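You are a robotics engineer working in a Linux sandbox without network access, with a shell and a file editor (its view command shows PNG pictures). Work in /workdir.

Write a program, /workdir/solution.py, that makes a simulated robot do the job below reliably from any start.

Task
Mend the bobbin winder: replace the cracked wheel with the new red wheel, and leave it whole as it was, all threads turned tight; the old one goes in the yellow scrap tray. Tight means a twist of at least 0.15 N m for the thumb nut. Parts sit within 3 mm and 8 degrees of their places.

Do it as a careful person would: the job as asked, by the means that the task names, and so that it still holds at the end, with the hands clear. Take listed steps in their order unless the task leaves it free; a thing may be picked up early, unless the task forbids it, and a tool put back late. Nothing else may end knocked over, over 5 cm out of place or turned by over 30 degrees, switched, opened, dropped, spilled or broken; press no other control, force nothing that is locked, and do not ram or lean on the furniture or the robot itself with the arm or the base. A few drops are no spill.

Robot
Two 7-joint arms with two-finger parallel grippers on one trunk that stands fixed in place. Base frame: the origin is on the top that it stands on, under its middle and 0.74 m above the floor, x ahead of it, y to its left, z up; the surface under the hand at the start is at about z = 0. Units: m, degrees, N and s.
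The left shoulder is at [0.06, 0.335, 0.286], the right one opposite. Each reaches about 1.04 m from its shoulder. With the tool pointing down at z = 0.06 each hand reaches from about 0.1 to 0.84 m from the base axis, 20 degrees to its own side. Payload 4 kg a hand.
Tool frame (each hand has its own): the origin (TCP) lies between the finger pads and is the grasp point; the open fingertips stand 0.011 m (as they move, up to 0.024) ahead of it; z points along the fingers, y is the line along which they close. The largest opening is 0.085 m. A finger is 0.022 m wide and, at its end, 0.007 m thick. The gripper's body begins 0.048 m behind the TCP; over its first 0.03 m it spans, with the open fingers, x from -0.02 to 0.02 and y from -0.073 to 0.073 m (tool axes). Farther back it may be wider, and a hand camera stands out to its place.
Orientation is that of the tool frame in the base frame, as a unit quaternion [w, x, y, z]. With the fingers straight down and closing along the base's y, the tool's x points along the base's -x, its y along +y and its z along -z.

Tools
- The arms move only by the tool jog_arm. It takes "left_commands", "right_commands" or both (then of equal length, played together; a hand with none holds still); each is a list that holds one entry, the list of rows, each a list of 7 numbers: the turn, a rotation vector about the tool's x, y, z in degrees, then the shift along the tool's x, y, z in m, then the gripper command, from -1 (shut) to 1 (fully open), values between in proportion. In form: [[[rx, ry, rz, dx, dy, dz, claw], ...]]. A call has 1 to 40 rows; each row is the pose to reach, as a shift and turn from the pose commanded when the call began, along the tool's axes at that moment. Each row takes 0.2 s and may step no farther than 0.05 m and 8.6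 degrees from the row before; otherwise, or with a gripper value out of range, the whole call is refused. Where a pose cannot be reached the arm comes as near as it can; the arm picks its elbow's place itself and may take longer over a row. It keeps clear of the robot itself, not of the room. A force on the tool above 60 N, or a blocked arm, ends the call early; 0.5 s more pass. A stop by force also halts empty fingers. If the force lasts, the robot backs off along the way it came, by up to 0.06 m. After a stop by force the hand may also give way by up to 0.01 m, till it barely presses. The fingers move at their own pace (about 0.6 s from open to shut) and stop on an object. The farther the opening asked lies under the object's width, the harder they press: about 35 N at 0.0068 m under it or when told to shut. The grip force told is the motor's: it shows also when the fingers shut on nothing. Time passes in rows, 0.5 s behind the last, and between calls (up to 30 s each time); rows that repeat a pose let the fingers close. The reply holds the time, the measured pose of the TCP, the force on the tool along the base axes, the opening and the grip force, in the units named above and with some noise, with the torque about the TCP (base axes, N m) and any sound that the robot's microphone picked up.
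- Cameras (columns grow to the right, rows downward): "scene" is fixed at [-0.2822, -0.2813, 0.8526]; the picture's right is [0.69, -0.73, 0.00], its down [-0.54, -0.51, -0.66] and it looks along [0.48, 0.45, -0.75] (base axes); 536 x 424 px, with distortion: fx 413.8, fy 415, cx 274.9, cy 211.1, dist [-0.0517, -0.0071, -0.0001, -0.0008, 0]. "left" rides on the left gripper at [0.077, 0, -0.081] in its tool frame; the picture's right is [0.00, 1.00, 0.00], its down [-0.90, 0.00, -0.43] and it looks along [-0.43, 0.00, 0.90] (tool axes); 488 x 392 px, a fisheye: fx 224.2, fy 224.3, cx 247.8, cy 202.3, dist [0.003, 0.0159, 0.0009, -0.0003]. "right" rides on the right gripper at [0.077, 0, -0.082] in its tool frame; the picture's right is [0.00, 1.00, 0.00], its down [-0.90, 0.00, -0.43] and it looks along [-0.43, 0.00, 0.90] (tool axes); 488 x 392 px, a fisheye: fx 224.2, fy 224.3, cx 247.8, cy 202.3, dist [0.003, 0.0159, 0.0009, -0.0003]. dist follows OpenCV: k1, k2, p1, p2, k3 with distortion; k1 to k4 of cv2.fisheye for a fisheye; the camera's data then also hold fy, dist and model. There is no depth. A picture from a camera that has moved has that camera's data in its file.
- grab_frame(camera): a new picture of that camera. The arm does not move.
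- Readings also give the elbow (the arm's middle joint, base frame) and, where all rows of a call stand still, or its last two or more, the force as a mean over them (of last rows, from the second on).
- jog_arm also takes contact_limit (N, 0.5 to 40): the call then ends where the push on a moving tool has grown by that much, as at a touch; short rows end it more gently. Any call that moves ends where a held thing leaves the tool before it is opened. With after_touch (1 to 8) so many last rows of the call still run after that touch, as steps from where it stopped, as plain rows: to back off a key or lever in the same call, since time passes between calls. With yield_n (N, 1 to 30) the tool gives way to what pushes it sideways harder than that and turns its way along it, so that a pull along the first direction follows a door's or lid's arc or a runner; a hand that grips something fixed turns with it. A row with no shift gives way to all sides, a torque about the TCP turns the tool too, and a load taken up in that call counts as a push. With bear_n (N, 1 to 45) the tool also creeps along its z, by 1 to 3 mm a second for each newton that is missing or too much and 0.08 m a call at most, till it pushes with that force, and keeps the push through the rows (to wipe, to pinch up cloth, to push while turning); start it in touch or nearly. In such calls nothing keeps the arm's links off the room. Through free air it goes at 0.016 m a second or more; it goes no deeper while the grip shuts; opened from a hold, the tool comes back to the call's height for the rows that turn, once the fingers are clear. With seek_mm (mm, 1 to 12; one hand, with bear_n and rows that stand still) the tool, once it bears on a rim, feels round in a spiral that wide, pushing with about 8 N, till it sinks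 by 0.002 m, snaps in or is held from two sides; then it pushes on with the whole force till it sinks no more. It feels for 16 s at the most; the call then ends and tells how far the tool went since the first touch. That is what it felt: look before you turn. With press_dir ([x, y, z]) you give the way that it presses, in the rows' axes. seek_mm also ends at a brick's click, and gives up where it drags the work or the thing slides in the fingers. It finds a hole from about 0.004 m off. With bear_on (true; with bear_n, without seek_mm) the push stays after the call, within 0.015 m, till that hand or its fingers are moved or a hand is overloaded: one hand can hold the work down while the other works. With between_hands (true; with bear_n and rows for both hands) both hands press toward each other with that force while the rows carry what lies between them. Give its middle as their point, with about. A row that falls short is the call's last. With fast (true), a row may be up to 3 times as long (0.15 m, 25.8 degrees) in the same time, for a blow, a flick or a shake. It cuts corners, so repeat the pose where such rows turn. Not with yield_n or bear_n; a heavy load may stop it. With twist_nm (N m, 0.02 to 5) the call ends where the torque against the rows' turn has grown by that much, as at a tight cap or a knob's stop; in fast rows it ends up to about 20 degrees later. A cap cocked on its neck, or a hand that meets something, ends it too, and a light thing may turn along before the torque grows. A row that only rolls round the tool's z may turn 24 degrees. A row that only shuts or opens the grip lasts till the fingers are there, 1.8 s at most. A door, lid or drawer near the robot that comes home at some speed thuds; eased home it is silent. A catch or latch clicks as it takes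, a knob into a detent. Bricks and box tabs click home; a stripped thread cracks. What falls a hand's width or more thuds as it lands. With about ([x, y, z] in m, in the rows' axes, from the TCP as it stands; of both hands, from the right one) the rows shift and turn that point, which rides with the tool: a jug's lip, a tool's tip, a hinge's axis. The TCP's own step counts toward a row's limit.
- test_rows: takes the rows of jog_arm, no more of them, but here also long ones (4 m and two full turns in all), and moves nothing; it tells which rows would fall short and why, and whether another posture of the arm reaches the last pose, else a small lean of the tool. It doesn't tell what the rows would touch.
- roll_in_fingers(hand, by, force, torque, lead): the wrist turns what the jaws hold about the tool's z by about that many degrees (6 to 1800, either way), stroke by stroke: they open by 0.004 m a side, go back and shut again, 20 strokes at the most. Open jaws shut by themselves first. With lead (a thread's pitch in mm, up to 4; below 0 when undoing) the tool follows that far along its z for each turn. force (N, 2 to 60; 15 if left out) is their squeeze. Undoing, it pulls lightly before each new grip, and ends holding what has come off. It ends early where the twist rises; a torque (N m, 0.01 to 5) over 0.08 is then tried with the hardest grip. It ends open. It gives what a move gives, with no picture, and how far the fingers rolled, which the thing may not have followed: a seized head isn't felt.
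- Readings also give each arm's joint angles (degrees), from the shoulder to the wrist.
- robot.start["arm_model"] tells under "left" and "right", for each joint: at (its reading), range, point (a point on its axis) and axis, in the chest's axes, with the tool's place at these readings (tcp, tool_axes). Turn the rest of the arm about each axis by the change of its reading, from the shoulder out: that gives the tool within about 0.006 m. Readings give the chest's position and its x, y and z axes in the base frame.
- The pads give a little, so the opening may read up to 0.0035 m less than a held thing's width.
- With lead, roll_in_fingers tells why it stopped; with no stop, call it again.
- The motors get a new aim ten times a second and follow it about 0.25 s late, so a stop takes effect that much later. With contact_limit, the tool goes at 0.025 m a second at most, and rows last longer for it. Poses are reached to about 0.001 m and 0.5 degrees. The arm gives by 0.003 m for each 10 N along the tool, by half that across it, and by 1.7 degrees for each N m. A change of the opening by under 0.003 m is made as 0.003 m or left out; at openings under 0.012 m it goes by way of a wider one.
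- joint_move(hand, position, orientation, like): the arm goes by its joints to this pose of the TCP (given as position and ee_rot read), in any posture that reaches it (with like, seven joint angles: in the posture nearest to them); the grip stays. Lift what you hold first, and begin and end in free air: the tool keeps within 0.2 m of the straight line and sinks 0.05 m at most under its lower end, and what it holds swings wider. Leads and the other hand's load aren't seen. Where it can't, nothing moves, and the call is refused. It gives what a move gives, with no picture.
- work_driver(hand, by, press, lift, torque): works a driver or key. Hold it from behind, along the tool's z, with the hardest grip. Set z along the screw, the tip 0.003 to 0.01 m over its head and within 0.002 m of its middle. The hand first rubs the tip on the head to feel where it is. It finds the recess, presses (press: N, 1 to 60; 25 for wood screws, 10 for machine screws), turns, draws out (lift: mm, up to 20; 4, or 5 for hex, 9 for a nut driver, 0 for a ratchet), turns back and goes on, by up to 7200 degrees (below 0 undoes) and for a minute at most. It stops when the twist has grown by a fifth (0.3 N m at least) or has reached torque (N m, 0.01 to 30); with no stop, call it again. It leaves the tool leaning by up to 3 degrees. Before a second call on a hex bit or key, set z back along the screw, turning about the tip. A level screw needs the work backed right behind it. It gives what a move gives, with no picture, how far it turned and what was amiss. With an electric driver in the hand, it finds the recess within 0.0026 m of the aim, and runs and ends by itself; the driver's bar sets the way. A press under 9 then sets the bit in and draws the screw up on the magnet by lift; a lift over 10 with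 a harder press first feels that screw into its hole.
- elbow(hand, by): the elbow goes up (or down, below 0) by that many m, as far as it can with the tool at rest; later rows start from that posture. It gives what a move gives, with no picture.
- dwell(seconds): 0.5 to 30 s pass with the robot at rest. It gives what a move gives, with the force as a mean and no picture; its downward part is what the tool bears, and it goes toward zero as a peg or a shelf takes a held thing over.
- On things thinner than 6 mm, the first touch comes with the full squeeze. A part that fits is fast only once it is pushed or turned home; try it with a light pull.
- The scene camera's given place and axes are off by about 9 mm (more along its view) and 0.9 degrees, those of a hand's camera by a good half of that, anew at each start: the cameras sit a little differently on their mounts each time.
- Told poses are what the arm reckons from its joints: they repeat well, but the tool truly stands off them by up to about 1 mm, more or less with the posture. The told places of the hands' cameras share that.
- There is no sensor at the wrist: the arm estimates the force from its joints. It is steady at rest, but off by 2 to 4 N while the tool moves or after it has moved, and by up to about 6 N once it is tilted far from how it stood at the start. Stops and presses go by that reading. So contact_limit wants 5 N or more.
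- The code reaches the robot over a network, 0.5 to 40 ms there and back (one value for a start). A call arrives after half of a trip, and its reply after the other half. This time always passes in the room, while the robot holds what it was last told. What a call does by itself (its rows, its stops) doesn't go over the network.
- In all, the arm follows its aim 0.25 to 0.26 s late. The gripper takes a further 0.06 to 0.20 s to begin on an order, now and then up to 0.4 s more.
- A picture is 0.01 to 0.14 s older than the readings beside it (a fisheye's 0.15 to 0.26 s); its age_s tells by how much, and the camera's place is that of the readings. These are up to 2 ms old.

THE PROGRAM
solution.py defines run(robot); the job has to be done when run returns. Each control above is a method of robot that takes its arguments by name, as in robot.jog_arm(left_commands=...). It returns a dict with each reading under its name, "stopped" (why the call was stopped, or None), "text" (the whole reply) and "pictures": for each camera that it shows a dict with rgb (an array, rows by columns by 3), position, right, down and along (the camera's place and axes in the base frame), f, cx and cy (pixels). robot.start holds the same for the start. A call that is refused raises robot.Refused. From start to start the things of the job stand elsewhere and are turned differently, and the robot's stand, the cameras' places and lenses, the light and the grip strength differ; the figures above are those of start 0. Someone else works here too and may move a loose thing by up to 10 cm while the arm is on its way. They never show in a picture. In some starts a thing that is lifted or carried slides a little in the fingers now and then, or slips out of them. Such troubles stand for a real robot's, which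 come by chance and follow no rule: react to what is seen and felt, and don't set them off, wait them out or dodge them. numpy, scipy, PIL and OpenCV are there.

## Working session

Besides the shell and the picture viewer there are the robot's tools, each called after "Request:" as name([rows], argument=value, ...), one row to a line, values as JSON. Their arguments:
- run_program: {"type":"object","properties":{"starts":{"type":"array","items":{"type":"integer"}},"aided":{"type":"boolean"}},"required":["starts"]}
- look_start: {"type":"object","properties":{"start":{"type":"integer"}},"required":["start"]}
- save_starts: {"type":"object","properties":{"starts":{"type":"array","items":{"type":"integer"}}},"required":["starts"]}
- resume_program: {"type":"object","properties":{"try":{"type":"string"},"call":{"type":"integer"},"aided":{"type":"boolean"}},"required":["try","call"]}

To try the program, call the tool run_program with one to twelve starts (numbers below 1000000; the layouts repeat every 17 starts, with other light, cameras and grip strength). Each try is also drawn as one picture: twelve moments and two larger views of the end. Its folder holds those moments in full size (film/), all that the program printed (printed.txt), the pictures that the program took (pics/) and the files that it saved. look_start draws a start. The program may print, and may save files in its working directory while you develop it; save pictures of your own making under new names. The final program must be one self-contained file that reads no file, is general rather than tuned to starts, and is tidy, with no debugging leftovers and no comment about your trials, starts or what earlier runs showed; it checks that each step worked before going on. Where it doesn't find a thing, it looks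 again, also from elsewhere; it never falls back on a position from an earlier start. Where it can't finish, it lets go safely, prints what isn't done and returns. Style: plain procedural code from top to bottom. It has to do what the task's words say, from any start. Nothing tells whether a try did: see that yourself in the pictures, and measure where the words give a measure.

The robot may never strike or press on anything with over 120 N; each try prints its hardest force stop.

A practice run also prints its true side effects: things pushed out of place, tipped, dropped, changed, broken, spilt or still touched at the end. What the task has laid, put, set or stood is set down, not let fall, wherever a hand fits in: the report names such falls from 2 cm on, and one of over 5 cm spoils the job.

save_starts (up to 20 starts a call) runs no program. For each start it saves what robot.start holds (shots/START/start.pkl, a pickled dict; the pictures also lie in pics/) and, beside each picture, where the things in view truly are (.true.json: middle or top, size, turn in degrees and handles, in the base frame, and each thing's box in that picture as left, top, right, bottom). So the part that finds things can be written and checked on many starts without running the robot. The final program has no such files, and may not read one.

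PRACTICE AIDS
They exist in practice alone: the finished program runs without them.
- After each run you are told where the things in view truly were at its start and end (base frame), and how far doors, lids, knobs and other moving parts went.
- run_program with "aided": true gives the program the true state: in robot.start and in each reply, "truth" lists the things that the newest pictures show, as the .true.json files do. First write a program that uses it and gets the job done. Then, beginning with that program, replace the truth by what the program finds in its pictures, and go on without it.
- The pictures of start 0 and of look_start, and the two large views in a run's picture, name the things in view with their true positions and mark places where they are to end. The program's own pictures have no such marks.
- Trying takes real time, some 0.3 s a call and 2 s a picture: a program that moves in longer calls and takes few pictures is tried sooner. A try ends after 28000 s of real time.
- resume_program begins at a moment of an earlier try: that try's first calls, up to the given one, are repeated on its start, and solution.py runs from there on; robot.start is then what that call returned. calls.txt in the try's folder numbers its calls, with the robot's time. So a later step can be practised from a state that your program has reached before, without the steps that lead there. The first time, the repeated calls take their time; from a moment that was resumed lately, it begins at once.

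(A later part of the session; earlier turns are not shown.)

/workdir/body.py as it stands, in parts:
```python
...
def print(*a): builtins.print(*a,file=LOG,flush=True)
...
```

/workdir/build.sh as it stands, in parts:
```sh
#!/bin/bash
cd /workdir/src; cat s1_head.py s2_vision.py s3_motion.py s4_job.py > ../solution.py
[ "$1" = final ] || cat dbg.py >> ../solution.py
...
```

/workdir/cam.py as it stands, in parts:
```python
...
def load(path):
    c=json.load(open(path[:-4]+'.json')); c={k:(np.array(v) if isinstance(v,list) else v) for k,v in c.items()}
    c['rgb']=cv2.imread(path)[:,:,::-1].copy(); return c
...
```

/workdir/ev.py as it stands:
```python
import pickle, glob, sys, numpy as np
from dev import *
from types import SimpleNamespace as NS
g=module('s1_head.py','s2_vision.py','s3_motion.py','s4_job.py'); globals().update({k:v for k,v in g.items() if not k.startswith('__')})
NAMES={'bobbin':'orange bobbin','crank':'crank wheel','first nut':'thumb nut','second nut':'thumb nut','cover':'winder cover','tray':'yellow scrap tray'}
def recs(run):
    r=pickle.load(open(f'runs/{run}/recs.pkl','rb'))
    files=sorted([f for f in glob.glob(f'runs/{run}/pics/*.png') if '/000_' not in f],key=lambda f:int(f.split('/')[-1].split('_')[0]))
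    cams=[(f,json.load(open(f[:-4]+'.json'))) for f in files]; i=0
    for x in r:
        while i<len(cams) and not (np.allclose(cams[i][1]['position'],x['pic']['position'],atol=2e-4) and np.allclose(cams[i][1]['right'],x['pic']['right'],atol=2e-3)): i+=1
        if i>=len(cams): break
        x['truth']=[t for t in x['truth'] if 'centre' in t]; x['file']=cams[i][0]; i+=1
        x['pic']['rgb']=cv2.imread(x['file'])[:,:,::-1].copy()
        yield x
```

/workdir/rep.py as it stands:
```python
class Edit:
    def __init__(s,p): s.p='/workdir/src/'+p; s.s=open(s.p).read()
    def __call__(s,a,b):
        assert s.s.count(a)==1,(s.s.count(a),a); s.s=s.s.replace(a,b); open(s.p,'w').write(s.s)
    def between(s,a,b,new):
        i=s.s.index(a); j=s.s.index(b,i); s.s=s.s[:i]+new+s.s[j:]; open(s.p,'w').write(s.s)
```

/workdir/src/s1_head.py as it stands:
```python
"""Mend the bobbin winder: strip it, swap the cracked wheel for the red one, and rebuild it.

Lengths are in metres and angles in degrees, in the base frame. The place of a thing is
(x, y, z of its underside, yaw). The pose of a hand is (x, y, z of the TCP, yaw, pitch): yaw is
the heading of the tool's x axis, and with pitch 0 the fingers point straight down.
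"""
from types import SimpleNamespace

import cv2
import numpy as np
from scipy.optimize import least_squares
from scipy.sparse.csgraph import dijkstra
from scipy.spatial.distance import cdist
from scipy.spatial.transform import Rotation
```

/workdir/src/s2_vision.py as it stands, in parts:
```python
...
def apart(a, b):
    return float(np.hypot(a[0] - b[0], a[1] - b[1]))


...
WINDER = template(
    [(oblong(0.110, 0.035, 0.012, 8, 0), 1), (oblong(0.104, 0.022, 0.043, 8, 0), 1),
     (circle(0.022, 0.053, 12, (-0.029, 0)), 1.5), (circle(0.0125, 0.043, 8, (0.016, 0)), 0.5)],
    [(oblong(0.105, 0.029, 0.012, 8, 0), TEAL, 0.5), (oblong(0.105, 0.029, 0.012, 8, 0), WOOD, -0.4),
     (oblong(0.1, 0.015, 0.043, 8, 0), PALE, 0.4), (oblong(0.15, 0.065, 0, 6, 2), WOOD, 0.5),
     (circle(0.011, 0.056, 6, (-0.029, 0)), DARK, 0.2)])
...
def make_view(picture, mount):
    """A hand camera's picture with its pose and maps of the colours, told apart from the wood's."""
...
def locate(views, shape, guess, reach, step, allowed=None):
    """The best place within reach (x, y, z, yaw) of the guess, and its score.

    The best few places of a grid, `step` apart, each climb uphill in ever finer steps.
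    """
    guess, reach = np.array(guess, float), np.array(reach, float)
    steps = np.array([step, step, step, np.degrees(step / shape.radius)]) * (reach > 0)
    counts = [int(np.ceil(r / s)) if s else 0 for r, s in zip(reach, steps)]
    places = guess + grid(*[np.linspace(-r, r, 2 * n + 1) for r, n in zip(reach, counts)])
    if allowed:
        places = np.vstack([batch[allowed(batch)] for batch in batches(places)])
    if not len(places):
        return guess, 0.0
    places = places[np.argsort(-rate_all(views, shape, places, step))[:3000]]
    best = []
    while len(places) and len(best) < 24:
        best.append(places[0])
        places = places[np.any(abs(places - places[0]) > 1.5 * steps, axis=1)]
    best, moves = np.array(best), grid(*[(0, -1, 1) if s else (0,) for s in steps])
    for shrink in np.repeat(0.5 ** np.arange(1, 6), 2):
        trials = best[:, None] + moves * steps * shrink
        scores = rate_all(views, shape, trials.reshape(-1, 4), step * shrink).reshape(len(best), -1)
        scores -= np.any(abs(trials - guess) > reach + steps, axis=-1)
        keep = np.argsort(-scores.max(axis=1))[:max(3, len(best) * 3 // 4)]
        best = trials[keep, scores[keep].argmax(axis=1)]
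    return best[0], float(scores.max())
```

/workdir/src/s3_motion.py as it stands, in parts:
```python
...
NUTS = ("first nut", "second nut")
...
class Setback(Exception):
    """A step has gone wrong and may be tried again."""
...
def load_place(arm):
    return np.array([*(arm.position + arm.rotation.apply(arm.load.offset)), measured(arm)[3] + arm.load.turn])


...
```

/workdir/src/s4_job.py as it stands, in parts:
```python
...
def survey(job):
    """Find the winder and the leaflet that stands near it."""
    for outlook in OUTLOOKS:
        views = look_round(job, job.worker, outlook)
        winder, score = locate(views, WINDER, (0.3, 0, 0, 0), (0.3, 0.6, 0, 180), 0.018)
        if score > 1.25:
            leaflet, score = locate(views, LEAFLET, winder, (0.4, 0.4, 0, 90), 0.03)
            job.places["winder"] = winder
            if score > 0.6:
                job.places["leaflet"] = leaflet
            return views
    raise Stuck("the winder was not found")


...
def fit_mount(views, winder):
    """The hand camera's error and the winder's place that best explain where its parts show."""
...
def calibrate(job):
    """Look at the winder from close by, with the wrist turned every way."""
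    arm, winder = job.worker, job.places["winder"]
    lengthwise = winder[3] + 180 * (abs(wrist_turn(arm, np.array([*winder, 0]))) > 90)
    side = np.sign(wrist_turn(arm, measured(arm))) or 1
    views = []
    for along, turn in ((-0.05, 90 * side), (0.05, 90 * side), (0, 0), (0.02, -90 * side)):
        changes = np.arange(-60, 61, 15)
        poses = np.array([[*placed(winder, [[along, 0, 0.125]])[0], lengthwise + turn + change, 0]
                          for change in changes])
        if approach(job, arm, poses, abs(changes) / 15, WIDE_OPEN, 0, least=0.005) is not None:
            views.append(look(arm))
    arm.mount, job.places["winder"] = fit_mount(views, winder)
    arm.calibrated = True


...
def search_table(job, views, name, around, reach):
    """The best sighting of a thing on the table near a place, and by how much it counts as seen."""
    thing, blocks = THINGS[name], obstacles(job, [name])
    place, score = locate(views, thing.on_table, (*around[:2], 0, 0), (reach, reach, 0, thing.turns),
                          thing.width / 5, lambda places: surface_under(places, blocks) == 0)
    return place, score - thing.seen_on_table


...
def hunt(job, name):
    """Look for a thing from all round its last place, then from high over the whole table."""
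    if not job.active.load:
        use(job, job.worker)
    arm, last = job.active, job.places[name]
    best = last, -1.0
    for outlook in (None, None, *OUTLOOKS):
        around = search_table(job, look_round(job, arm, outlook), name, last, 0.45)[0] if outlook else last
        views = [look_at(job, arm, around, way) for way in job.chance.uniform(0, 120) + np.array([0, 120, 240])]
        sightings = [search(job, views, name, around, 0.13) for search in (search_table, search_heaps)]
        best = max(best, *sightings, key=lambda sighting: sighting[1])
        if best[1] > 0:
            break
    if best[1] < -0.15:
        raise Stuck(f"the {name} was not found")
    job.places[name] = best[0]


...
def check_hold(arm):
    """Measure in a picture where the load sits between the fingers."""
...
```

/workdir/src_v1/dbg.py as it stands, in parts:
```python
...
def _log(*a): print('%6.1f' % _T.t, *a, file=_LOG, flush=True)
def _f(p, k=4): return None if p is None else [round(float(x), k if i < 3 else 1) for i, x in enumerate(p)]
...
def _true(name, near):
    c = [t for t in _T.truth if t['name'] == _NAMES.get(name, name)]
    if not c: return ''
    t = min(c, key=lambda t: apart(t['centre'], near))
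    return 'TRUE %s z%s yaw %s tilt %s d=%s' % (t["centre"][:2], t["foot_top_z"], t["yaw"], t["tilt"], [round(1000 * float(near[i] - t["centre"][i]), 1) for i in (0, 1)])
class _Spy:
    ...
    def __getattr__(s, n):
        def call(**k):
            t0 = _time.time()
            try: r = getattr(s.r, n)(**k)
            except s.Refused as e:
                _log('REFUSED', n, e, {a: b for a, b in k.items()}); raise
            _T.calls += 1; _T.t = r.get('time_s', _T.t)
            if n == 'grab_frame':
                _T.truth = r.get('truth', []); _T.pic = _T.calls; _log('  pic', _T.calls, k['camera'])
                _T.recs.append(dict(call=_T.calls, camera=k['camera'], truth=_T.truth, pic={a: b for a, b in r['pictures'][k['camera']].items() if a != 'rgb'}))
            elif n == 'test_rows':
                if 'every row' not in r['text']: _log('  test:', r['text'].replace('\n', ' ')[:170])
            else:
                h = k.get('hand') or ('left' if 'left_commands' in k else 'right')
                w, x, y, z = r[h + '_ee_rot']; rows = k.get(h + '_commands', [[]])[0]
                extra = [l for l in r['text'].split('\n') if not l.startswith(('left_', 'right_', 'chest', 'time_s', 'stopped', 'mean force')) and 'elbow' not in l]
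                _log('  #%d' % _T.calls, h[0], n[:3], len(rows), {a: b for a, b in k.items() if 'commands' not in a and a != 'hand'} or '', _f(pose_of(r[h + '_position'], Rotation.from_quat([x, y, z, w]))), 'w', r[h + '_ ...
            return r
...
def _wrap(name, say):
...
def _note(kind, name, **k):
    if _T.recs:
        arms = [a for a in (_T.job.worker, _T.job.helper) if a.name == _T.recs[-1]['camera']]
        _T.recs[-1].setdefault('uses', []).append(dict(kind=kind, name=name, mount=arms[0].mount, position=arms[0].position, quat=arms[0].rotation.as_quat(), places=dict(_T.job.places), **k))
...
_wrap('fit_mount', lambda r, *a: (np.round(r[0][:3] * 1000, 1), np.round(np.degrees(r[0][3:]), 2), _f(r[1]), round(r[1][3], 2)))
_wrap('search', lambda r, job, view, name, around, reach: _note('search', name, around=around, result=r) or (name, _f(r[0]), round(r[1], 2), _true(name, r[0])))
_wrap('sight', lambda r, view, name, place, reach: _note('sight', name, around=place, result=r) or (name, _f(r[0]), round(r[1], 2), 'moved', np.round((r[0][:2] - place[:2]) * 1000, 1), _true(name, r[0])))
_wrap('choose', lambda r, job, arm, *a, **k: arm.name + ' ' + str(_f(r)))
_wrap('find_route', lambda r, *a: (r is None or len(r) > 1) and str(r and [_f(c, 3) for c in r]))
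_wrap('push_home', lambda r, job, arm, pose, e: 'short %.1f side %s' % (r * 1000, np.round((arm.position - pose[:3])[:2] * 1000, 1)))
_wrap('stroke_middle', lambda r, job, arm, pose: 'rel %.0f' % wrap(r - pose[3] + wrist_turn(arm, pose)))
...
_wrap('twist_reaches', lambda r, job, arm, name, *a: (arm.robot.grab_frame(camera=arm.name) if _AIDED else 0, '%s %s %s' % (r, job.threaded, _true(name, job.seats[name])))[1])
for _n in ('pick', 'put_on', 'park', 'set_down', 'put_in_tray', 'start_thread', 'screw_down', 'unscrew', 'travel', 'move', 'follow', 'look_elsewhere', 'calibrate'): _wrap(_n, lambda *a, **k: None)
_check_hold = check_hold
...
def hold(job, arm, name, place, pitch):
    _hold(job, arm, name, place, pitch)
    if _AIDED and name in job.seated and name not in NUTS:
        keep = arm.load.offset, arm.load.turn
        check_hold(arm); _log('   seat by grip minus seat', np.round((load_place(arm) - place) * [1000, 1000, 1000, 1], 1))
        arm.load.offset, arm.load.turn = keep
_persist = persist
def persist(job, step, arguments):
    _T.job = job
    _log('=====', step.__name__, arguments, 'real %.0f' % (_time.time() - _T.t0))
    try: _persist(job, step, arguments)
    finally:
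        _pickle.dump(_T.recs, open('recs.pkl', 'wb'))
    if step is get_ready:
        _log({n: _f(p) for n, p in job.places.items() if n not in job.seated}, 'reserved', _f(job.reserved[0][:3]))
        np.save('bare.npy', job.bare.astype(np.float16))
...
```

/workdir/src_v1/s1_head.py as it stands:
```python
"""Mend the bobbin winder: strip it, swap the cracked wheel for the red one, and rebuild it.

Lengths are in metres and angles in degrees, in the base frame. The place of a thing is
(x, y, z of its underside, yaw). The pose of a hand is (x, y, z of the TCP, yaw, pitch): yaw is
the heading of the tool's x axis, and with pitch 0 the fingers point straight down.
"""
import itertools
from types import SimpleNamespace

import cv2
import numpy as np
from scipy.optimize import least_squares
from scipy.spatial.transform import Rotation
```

```bash
cd /workdir; cat > t5.py <<'E'
import os; os.environ["OMP_NUM_THREADS"]=os.environ["OPENBLAS_NUM_THREADS"]="1"
from ev import *
import collections
res=collections.defaultdict(list); fal=collections.defaultdict(list); rng=np.random.default_rng(0)
for run in [r.split('/')[-1] for a in sys.argv[1:] for r in sorted(glob.glob(a)) if glob.glob(r+'/recs.pkl')]:
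  for x in recs(run):
    if 'uses' not in x or x['call']<25: continue
    u=x['uses'][0]
    if u['kind']=='hold': continue
    view=make_view(x['pic'],u['mount'])
    for name in ['bobbin','crank','first nut','cracked wheel','red wheel','tray','cover']:
        places={k:v for k,v in u['places'].items() if NAMES.get(k,k)!=NAMES.get(name,name)}
        job=NS(places=places)
        tr=[t for t in x['truth'] if t['name']==NAMES.get(name,name)]
        for t in tr:
            if t['foot_top_z'][0]<0.002 and apart(t['centre'],u['position'])<0.04 and u['position'][2]<0.13:
                p,m=search_table(job,[view],name,np.array([*t['centre'][:2],0,0])+[*rng.normal(0,0.003,2),0,0],0.03)
                res[name].append((round(m,2),round(1000*apart(p,t['centre']),1)))
        if name!='cover' or rng.random()<0.2:
            p,m=search_table(job,[view],name,np.array([*u['position'][:2],0,0]),0.13)
            if not any(apart(t['centre'],p)<0.012 for t in tr):
                near=min(x['truth'],key=lambda t:apart(t['centre'],p))
                fal[name].append((round(m,2),run[4:],x['file'][-14:],near['name'] if apart(near['centre'],p)<0.03 else '-'))
for n in fal:
    print(n,'true',[m for m,d in sorted(res[n])],'maxd',max([d for m,d in res[n]]+[0])); print('   false',sorted(fal[n],reverse=True)[:5])
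E
python3 t5.py 'runs/010_*' 'runs/011_*'
```

```text
first nut true [0.18, 0.21, 0.23, 0.23, 0.25, 0.27, 0.31, 0.38, 0.38, 0.39, 0.42, 0.45] maxd 1.5
   false [(0.29, 'start7', 's/211_left.png', 'cracked wheel'), (0.23, 'start4', 's/394_left.png', 'orange bobbin'), (0.23, 'start3', '/386_right.png', 'orange bobbin'), (0.22, 'start4', 's/385_left.png', 'orange bobbin'), (0.22, 'start14', '/397_right.png', 'orange bobbin')]
cracked wheel true [0.17, 0.17, 0.18, 0.18, 0.19, 0.23, 0.24, 0.25, 0.25, 0.26, 0.26, 0.26, 0.26, 0.26, 0.27, 0.27, 0.31] maxd 2.5
   false [(0.36, 'start3', '/214_right.png', 'red wheel'), (0.32, 'start14', '/215_right.png', 'red wheel'), (0.31, 'start2', 's/214_left.png', 'red wheel'), (0.31, 'start2', 's/214_left.png', 'red wheel'), (0.29, 'start4', 's/214_left.png', 'red wheel')]
tray true [0.17, 0.19, 0.2, 0.22, 0.22, 0.27, 0.27, 0.27, 0.27, 0.34, 0.35, 0.35, 0.35, 0.36, 0.36, 0.36, 0.37, 0.44] maxd 5.8
   false [(0.14, 'start10', '/227_right.png', 'cracked wheel'), (-0.07, 'start11', 's/290_left.png', '-'), (-0.08, 'start14', '/381_right.png', 'cracked wheel'), (-0.11, 'start11', 's/259_left.png', '-'), (-0.11, 'start11', 's/243_left.png', '-')]
cover true [0.21, 0.22, 0.23, 0.24, 0.25, 0.44, 0.46, 0.47, 0.5, 0.5, 0.53] maxd 2.3
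   false [(-0.16, 'start3', '/386_right.png', 'winder cover'), (-0.16, 'start11', 's/290_left.png', 'cracked wheel'), (-0.17, 'start11', 's/243_left.png', 'cracked wheel'), (-0.18, 'start4', 's/385_left.png', 'thumb nut'), (-0.18, 'start4', 's/382_left.png', '-')]
red wheel true [0.55, 0.56, 0.56, 0.56, 0.6, 0.6] maxd 1.8
   false [(-0.09, 'start7', 's/211_left.png', 'cracked wheel'), (-0.11, 'start7', 's/243_left.png', 'cracked wheel'), (-0.17, 'start4', 's/382_left.png', 'orange bobbin'), (-0.17, 'start14', '/229_right.png', 'orange bobbin'), (-0.18, 'start3', '/243_right.png', 'orange bobbin')]
bobbin true [0.35, 0.4, 0.41, 0.44, 0.44, 0.44] maxd 1.6
   false [(0.15, 'start11', 's/178_left.png', 'thumb nut'), (0.15, 'start1', 's/200_left.png', '-'), (0.14, 'start14', '/252_right.png', '-'), (0.12, 'start4', 's/406_left.png', '-'), (0.12, 'start1', 's/220_left.png', '-')]
crank true [0.36, 0.37, 0.38, 0.38, 0.42, 0.44, 0.46] maxd 2.4
   false [(0.04, 'start4', 's/382_left.png', '-'), (0.02, 'start14', '/394_right.png', '-'), (0.01, 'start2', 's/247_left.png', '-'), (0.01, 'start2', 's/246_left.png', '-'), (0.01, 'start14', '/247_right.png', '-')]
```

```bash
cd /workdir; python3 - <<'E'
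from rep import Edit
e=Edit('s4_job.py')
e("        if score > 1.25:","        if score > 1.33:")
e('''    arm.mount, job.places["winder"] = fit_mount(views, winder)
''','''    if len(views) < 3:
        raise Setback("the hand could not get over the winder")
    either_way = [locate(views, WINDER, winder + [0, 0, 0, flip], (0.024, 0.024, 0.018, 5), 0.008) for flip in (0, 180)]
    arm.mount, job.places["winder"] = fit_mount(views, best_of(either_way)[0])
''')
e("        best = max(best, *sightings, key=lambda sighting: sighting[1])\n","        best = best_of([best, *sightings])\n")
e=Edit('s2_vision.py')
e.s+='''
def best_of(sightings):
    return max(sightings, key=lambda sighting: sighting[1])


'''
e.s=e.s.replace("float(scores.max())\n\ndef best_of","float(scores.max())\n\n\ndef best_of").replace("float(scores.max())\n\n\n\n","float(scores.max())\n\n\n")
open(e.p,'w').write(e.s)
e=Edit('dbg.py')
e.between("_wrap('search',","_wrap('sight'","""for _n in ('search_table', 'search_heaps'):
    _wrap(_n, lambda r, job, views, name, around, reach, _n=_n: _note(_n, name, around=around, result=r, count=len(views), reach=reach) or (name, _f(r[0]), round(r[1], 2), _true(name, r[0])))
""")
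e.between("_wrap('choose'","_wrap('push_home'","""_wrap('approach', lambda r, job, arm, *a, **k: arm.name + ' ' + str(_f(r)))
_wrap('find_route', lambda r, job, arm, goal, *a: 'NONE to %s' % _f(goal) if r is None else len(r) > 1 and str([_f(c, 3) for c in r]))
""")
e("'look_elsewhere', 'calibrate')","'hunt', 'find', 'close_on', 'calibrate')")
e("'reserved', _f(job.reserved[0][:3]))","'reserved', {n: _f(b[0][:3]) for n, b in job.reserved.items()})")
e("    if _AIDED and name in job.seated and name not in NUTS:\n        keep = arm.load.offset, arm.load.turn\n        check_hold(arm); _log('   seat by grip minus seat', np.round((load_place(arm) - place) * [1000, 1000, 1000, 1], 1))\n        arm.load.offset, arm.load.turn = keep\n","    _log('hold', name, np.round(arm.load.offset * 1000, 1), 'pitch', pitch, 'askew' * bool(arm.load.askew))\n")
e("_T.truth = r.get('truth', [])","_T.truth = [t for t in r.get('truth', []) if 'centre' in t] + [dict(t, name=t['name'], old=1) for t in _T.truth if not any(u['name'] == t['name'] for u in r.get('truth', []))]")
E
tail -12 src/s2_vision.py; cat t7.py; ./build.sh
```

```text
        trials = best[:, None] + moves * steps * shrink
        scores = rate_all(views, shape, trials.reshape(-1, 4), step * shrink).reshape(len(best), -1)
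        scores -= np.any(abs(trials - guess) > reach + steps, axis=-1)
        keep = np.argsort(-scores.max(axis=1))[:max(3, len(best) * 3 // 4)]
        best = trials[keep, scores[keep].argmax(axis=1)]
    return best[0], float(scores.max())


def best_of(sightings):
    return max(sightings, key=lambda sighting: sighting[1])


from ev import *
import os,re
def first7(run):
    files=sorted([f for f in glob.glob(f'runs/{run}/pics/*.png') if '/000_' not in f],key=lambda f:int(f.split('/')[-1].split('_')[0]))[:7]
    return [load(f) for f in files]
def truewinder(run):
    s=int(run.split('start')[1])%17
    return np.array([0.185,0.159,0,-90]) if s in (0,3,14) else np.array([0.185,0.059,0,-90]) if s==10 else np.array([0.2304,-0.2517,0,-45])
if __name__=='__main__':
  for run in sys.argv[1:]:
    pics=first7(run); views=[make_view(p,np.zeros(6)) for p in pics]
    w,sc=locate(views[:3],WINDER,(0.3,0,0,0),(0.3,0.6,0,180),0.018)
    ls=g['least_squares']; out=[]
    def spy(*a,**k): r=ls(*a,**k); out.append(r); return r
    g['least_squares']=spy
    try: m,wd=fit_mount(views[3:],w)
    except Setback as e: print('FAILED'); m,wd=out[-1].x[:6],np.array([*out[-1].x[6:8],0,np.degrees(out[-1].x[8])])
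    g['least_squares']=ls
    res=np.hypot(*out[-1].fun[:-6].reshape(-1,2).T)*1000
    print(run,round(sc,2),'err',np.round((wd-truewinder(run))*[1000,1000,0,1],1)[[0,1,3]],'mount',np.round(m[:3]*1000,1),np.round(np.degrees(m[3:]),1),'n',len(res),np.round(np.sort(res),1))
1449 solution.py
```

```bash
cd /workdir; ls; wc -l src/*.py solution.py; cat build.sh
```

```text
body.py
build.sh
cam.py
col.py
dev.py
ev.py
fa.sh
fake.py
lay.py
lg.sh
lib0.py
mont.py
pics
rep.py
runs
shots
show.sh
solution.py
src
src_v1
start0
t1.py
t10.py
t11.py
t2.py
t3.py
t4.py
t5.py
t6.py
t7.py
t8.py
t9.py
t9b.py
t9c.py
v
    89 src/dbg.py
    15 src/s1_head.py
   220 src/s2_vision.py
   405 src/s3_motion.py
   720 src/s4_job.py
  1449 solution.py
  2898 total
#!/bin/bash
cd /workdir/src; cat s1_head.py s2_vision.py s3_motion.py s4_job.py > ../solution.py
[ "$1" = final ] || cat dbg.py >> ../solution.py
cd ..; python3 -c "compile(open('solution.py').read(),'s','exec')" && wc -l solution.py
```

```bash
cd /workdir; cat src/s1_head.py src/s2_vision.py
```

```text
"""Mend the bobbin winder: strip it, swap the cracked wheel for the red one, and rebuild it.

Lengths are in metres and angles in degrees, in the base frame. The place of a thing is
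(x, y, z of its underside, yaw). The pose of a hand is (x, y, z of the TCP, yaw, pitch): yaw is
the heading of the tool's x axis, and with pitch 0 the fingers point straight down.
"""
from types import SimpleNamespace

import cv2
import numpy as np
from scipy.optimize import least_squares
from scipy.sparse.csgraph import dijkstra
from scipy.spatial.distance import cdist
from scipy.spatial.transform import Rotation

# ---------------------------------------------------------------- plane geometry

def wrap(angle):
    return (angle + 180) % 360 - 180


def heading(angle):
    return np.stack([np.cos(np.radians(angle)), np.sin(np.radians(angle))], -1)


def bearing(vector):
    return np.degrees(np.arctan2(vector[..., 1], vector[..., 0]))


def apart(a, b):
    return float(np.hypot(a[0] - b[0], a[1] - b[1]))


def placed(places, points):
    """Points given in a thing's own frame, in the base frame, for one place or a list of them."""
    x, y, z, yaw = np.moveaxis(np.asarray(places)[..., None, :4], -1, 0)
    c, s = np.cos(np.radians(yaw)), np.sin(np.radians(yaw))
    u, v, w = np.asarray(points, x.dtype).T
    return np.stack([x + c * u - s * v, y + s * u + c * v, z + w], -1)


def grid(*ticks):
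    return np.stack(np.meshgrid(*ticks, indexing="ij"), -1).reshape(-1, len(ticks))


def batches(rows, size=2000):
    return np.array_split(rows, len(rows) // size + 1)


# ---------------------------------------------------------------- what the things look like

WOOD, RED, TEAL, YELLOW, PALE, GREY, DARK = range(7)


def circle(radius, z, count=16, at=(0, 0)):
    """Rows of point, outward normal and the widest probe that still fits the outline."""
    normals = heading(np.arange(count) * 360 / count)
    return np.array([[*(at + radius * n), z, *n, 0, 0.7 * radius] for n in normals])


def oblong(half_x, half_y, z, count_x, count_y):
    span = 0.5 * min(half_x, half_y)
    along = lambda half, count: (np.arange(count) + 0.5) * 2 * half / count - half
    return np.array(
        [[x, s * half_y, z, 0, s, 0, span] for x in along(half_x, count_x) for s in (-1, 1)]
        + [[s * half_x, y, z, s, 0, 0, span] for y in along(half_y, count_y) for s in (-1, 1)])


def template(edges, colours, feet=()):
    """Edges are (outline, weight); feet are edges that show only on the side that faces the
    camera; colours are (outline, colour, weight)."""
    outlines = [(rows, weight, False) for rows, weight in edges]
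    outlines += [(rows, weight, True) for rows, weight in feet]
    rows = np.vstack([rows for rows, _, _ in outlines])
    return SimpleNamespace(
        points=rows[:, :3], normals=rows[:, 3:6], spans=rows[:, 6],
        weights=np.concatenate([np.full(len(r), weight / len(r)) for r, weight, _ in outlines]),
        is_foot=np.concatenate([np.full(len(r), foot) for r, _, foot in outlines]),
        colours=colours, radius=np.hypot(rows[:, 0], rows[:, 1]).max())


def disc(radius, height, bore, chamfer=0.0, colours=(), rings=()):
    edges = [(circle(radius - chamfer, height, 24), 2), (circle(bore, height, 12), 1), *rings]
    return template(edges, colours, feet=[(circle(radius, 0, 24), 1)])


def with_colours(shape, colours):
    return SimpleNamespace(**{**vars(shape), "colours": [*shape.colours, *colours]})


def leaning(rows, foot):
    """Rows drawn on a flat sheet, stood up at 60 degrees on its edge y = -foot."""
    tilt = Rotation.from_euler("x", 60, degrees=True)
    points = tilt.apply(rows[:, :3] + [0, foot, 0])
    return np.column_stack([points, tilt.apply(rows[:, 3:6]), rows[:, 6]])


HANDLE_AT = (0, -0.0145)
COVER_HOLES = [(-0.09, 0.0038), (-0.029, 0.006), (0.016, 0.0125), (0.043, 0.0045), (0.09, 0.0038)]

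BOBBIN = disc(0.0102, 0.011, 0.003)
NUT = disc(0.0132, 0.0145, 0.0024, 0.001)
OLD_WHEEL = disc(0.017, 0.012, 0.003, 0, [(circle(0.014, 0.012), DARK, 0.2)], [(circle(0.011, 0.012), 2)])
NEW_WHEEL = disc(0.017, 0.012, 0.003, 0, [(circle(0.014, 0.012), RED, 0.6)], [(circle(0.011, 0.012), 2)])
CRANK = template(
    [(circle(0.022, 0.0095, 32), 3), (circle(0.0047, 0.031, 12, HANDLE_AT), 0.7)],
    [(circle(0.015, 0.01), DARK, 0.3), (circle(0.003, 0.031, 6, HANDLE_AT), YELLOW, 0.15)],
    feet=[(circle(0.022, 0, 32), 3)])
COVER = template(
    [(oblong(0.104, 0.022, 0.009, 24, 4), 3)]
    + [(circle(radius, 0.009, 12, (u, 0)), 0.7) for u, radius in COVER_HOLES],
    [(oblong(0.099, 0.017, 0.009, 12, 0), PALE, 0.3)])
WINDER = template(
    [(oblong(0.110, 0.035, 0.012, 8, 0), 1), (oblong(0.104, 0.022, 0.043, 8, 0), 1),
     (circle(0.022, 0.053, 12, (-0.029, 0)), 1.5), (circle(0.0125, 0.043, 8, (0.016, 0)), 0.5)],
    [(oblong(0.105, 0.029, 0.012, 8, 0), TEAL, 0.5), (oblong(0.105, 0.029, 0.012, 8, 0), WOOD, -0.4),
     (oblong(0.1, 0.015, 0.043, 8, 0), PALE, 0.4), (oblong(0.15, 0.065, 0, 6, 2), WOOD, 0.5),
     (circle(0.011, 0.056, 6, (-0.029, 0)), DARK, 0.2)])
TRAY = template(
    [(oblong(0.055, 0.045, 0.025, 6, 5), 1)],
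    [(oblong(0.048, 0.038, 0.02, 4, 3), YELLOW, 0.7), (oblong(0.068, 0.058, 0.02, 4, 3), YELLOW, -0.7)])
LEAFLET = template(
    [(leaning(oblong(0.21, 0.148, 0, 10, 7), 0.148), 1)],
    [(leaning(oblong(0.195, 0.133, 0, 8, 6), 0.148), PALE, 0.7),
     (leaning(oblong(0.23, 0.168, 0, 8, 6), 0.148), PALE, -0.7)])


# ---------------------------------------------------------------- finding things in pictures

def ramp(value, low, high):
    return np.clip((value - low) / (high - low), 0, 1)


def project(view, points):
    """Fisheye pixel columns and rows of base-frame points."""
    rays = (points - view.position).astype(np.float32) @ view.axes.astype(np.float32)
    x, y, z = np.moveaxis(rays, -1, 0)
    side = np.sqrt(x * x + y * y) + np.float32(1e-9)
    angle = np.arctan2(side, z)
    scale = angle * np.polyval(view.lens, angle * angle) / side
    return view.cx + view.fx * scale * x, view.cy + view.fy * scale * y


def sample(view, image, points, outside=0.0):
    columns, rows = project(view, points)
    return cv2.remap(image, columns, rows, cv2.INTER_LINEAR, borderValue=(outside,) * 4)


def remounted(position, axes, mount):
    """A camera's place and axes, corrected by a shift and a turn in its own frame."""
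    return position + axes @ mount[:3], axes @ Rotation.from_rotvec(mount[3:]).as_matrix()


def make_view(picture, mount):
    """A hand camera's picture with its pose and maps of the colours, told apart from the wood's."""
    told = (np.array(picture["position"]),
            np.column_stack([picture["right"], picture["down"], picture["along"]]))
    view = SimpleNamespace(
        told=told, lens=np.float32([*picture["dist"][::-1], 1]), fx=float(picture["f"]),
        fy=float(picture["fy"]), cx=float(picture["cx"]), cy=float(picture["cy"]))
    view.position, view.axes = remounted(*told, mount)
    rgb = cv2.GaussianBlur(np.float32(picture["rgb"]), (0, 0), 0.7)
    view.shades = np.log(rgb + 25)
    red, green, blue = np.moveaxis(np.log(rgb + 12), -1, 0)
    tints = np.dstack([red - green, green - blue, green])
    ticks = np.linspace(-0.2, 0.2, 25)
    below = sample(view, tints, (grid(ticks, ticks, [0]) + [*view.position[:2], 0])[None])[0]
    woody = np.all((below > [0.08, 0.28, 4.1]) & (below < [0.6, 1.1, 5.6]), axis=1)
    wood = np.median(below[woody], axis=0) if woody.sum() > 20 else [0.25, 0.45, 4.8]
    redder, yellower, lighter = np.moveaxis(tints - np.float32(wood), -1, 0)
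    view.colours = {
        WOOD: ramp(abs(redder), 0.18, 0.1) * ramp(abs(yellower - 0.04), 0.26, 0.17)
        * ramp(lighter, -1.3, -1.0),
        RED: ramp(redder, 0.15, 0.35),
        TEAL: ramp(redder, -0.22, -0.35),
        YELLOW: ramp(yellower, 0.12, 0.3),
        PALE: ramp(yellower, -0.1, -0.2) * ramp(lighter, -0.6, -0.3),
        GREY: ramp(yellower, -0.1, -0.22) * ramp(lighter, -1.1, -0.8),
        DARK: ramp(lighter, -0.4, -0.9)}
    return view


def rate(view, shape, places, slack):
    """How well the picture shows the thing at each of the places, give or take the slack."""
    pixel = np.linalg.norm(view.position - places[:, :3].mean(axis=0)) / view.fx
    probes = shape.normals * np.minimum(max(0.6 * slack, pixel), shape.spans)[:, None]
    inner, outer = placed(places, shape.points - probes), placed(places, shape.points + probes)
    step = sample(view, view.shades, inner, np.nan) - sample(view, view.shades, outer, np.nan)
    contrast = np.nan_to_num(np.sqrt(np.einsum("ijk,ijk->ij", step, step)))
    facing = np.einsum("ijk,ijk->ij", outer - inner, view.position - outer) > 0
    weights = shape.weights * (facing | ~shape.is_foot)
    score = (weights * contrast / (contrast + 0.3)).sum(axis=1) / weights.sum(axis=1)
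    for rows, colour, weight in shape.colours:
        score += weight * sample(view, view.colours[colour], placed(places, rows[:, :3])).mean(axis=1)
    return score


def rate_all(views, shape, places, slack):
    """The mean over the two pictures that show the thing best."""
    scores = [[rate(view, shape, batch, slack) for view in views] for batch in batches(np.float32(places))]
    return np.sort(np.hstack(scores), axis=0)[-2:].mean(axis=0)


def locate(views, shape, guess, reach, step, allowed=None):
    """The best place within reach (x, y, z, yaw) of the guess, and its score.

    The best few places of a grid, `step` apart, each climb uphill in ever finer steps.
    """
    guess, reach = np.array(guess, float), np.array(reach, float)
    steps = np.array([step, step, step, np.degrees(step / shape.radius)]) * (reach > 0)
    counts = [int(np.ceil(r / s)) if s else 0 for r, s in zip(reach, steps)]
    places = guess + grid(*[np.linspace(-r, r, 2 * n + 1) for r, n in zip(reach, counts)])
    if allowed:
        places = np.vstack([batch[allowed(batch)] for batch in batches(places)])
    if not len(places):
        return guess, 0.0
    places = places[np.argsort(-rate_all(views, shape, places, step))[:3000]]
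    best = []
    while len(places) and len(best) < 24:
        best.append(places[0])
        places = places[np.any(abs(places - places[0]) > 1.5 * steps, axis=1)]
    best, moves = np.array(best), grid(*[(0, -1, 1) if s else (0,) for s in steps])
    for shrink in np.repeat(0.5 ** np.arange(1, 6), 2):
        trials = best[:, None] + moves * steps * shrink
        scores = rate_all(views, shape, trials.reshape(-1, 4), step * shrink).reshape(len(best), -1)
        scores -= np.any(abs(trials - guess) > reach + steps, axis=-1)
        keep = np.argsort(-scores.max(axis=1))[:max(3, len(best) * 3 // 4)]
        best = trials[keep, scores[keep].argmax(axis=1)]
    return best[0], float(scores.max())


def best_of(sightings):
    return max(sightings, key=lambda sighting: sighting[1])
```

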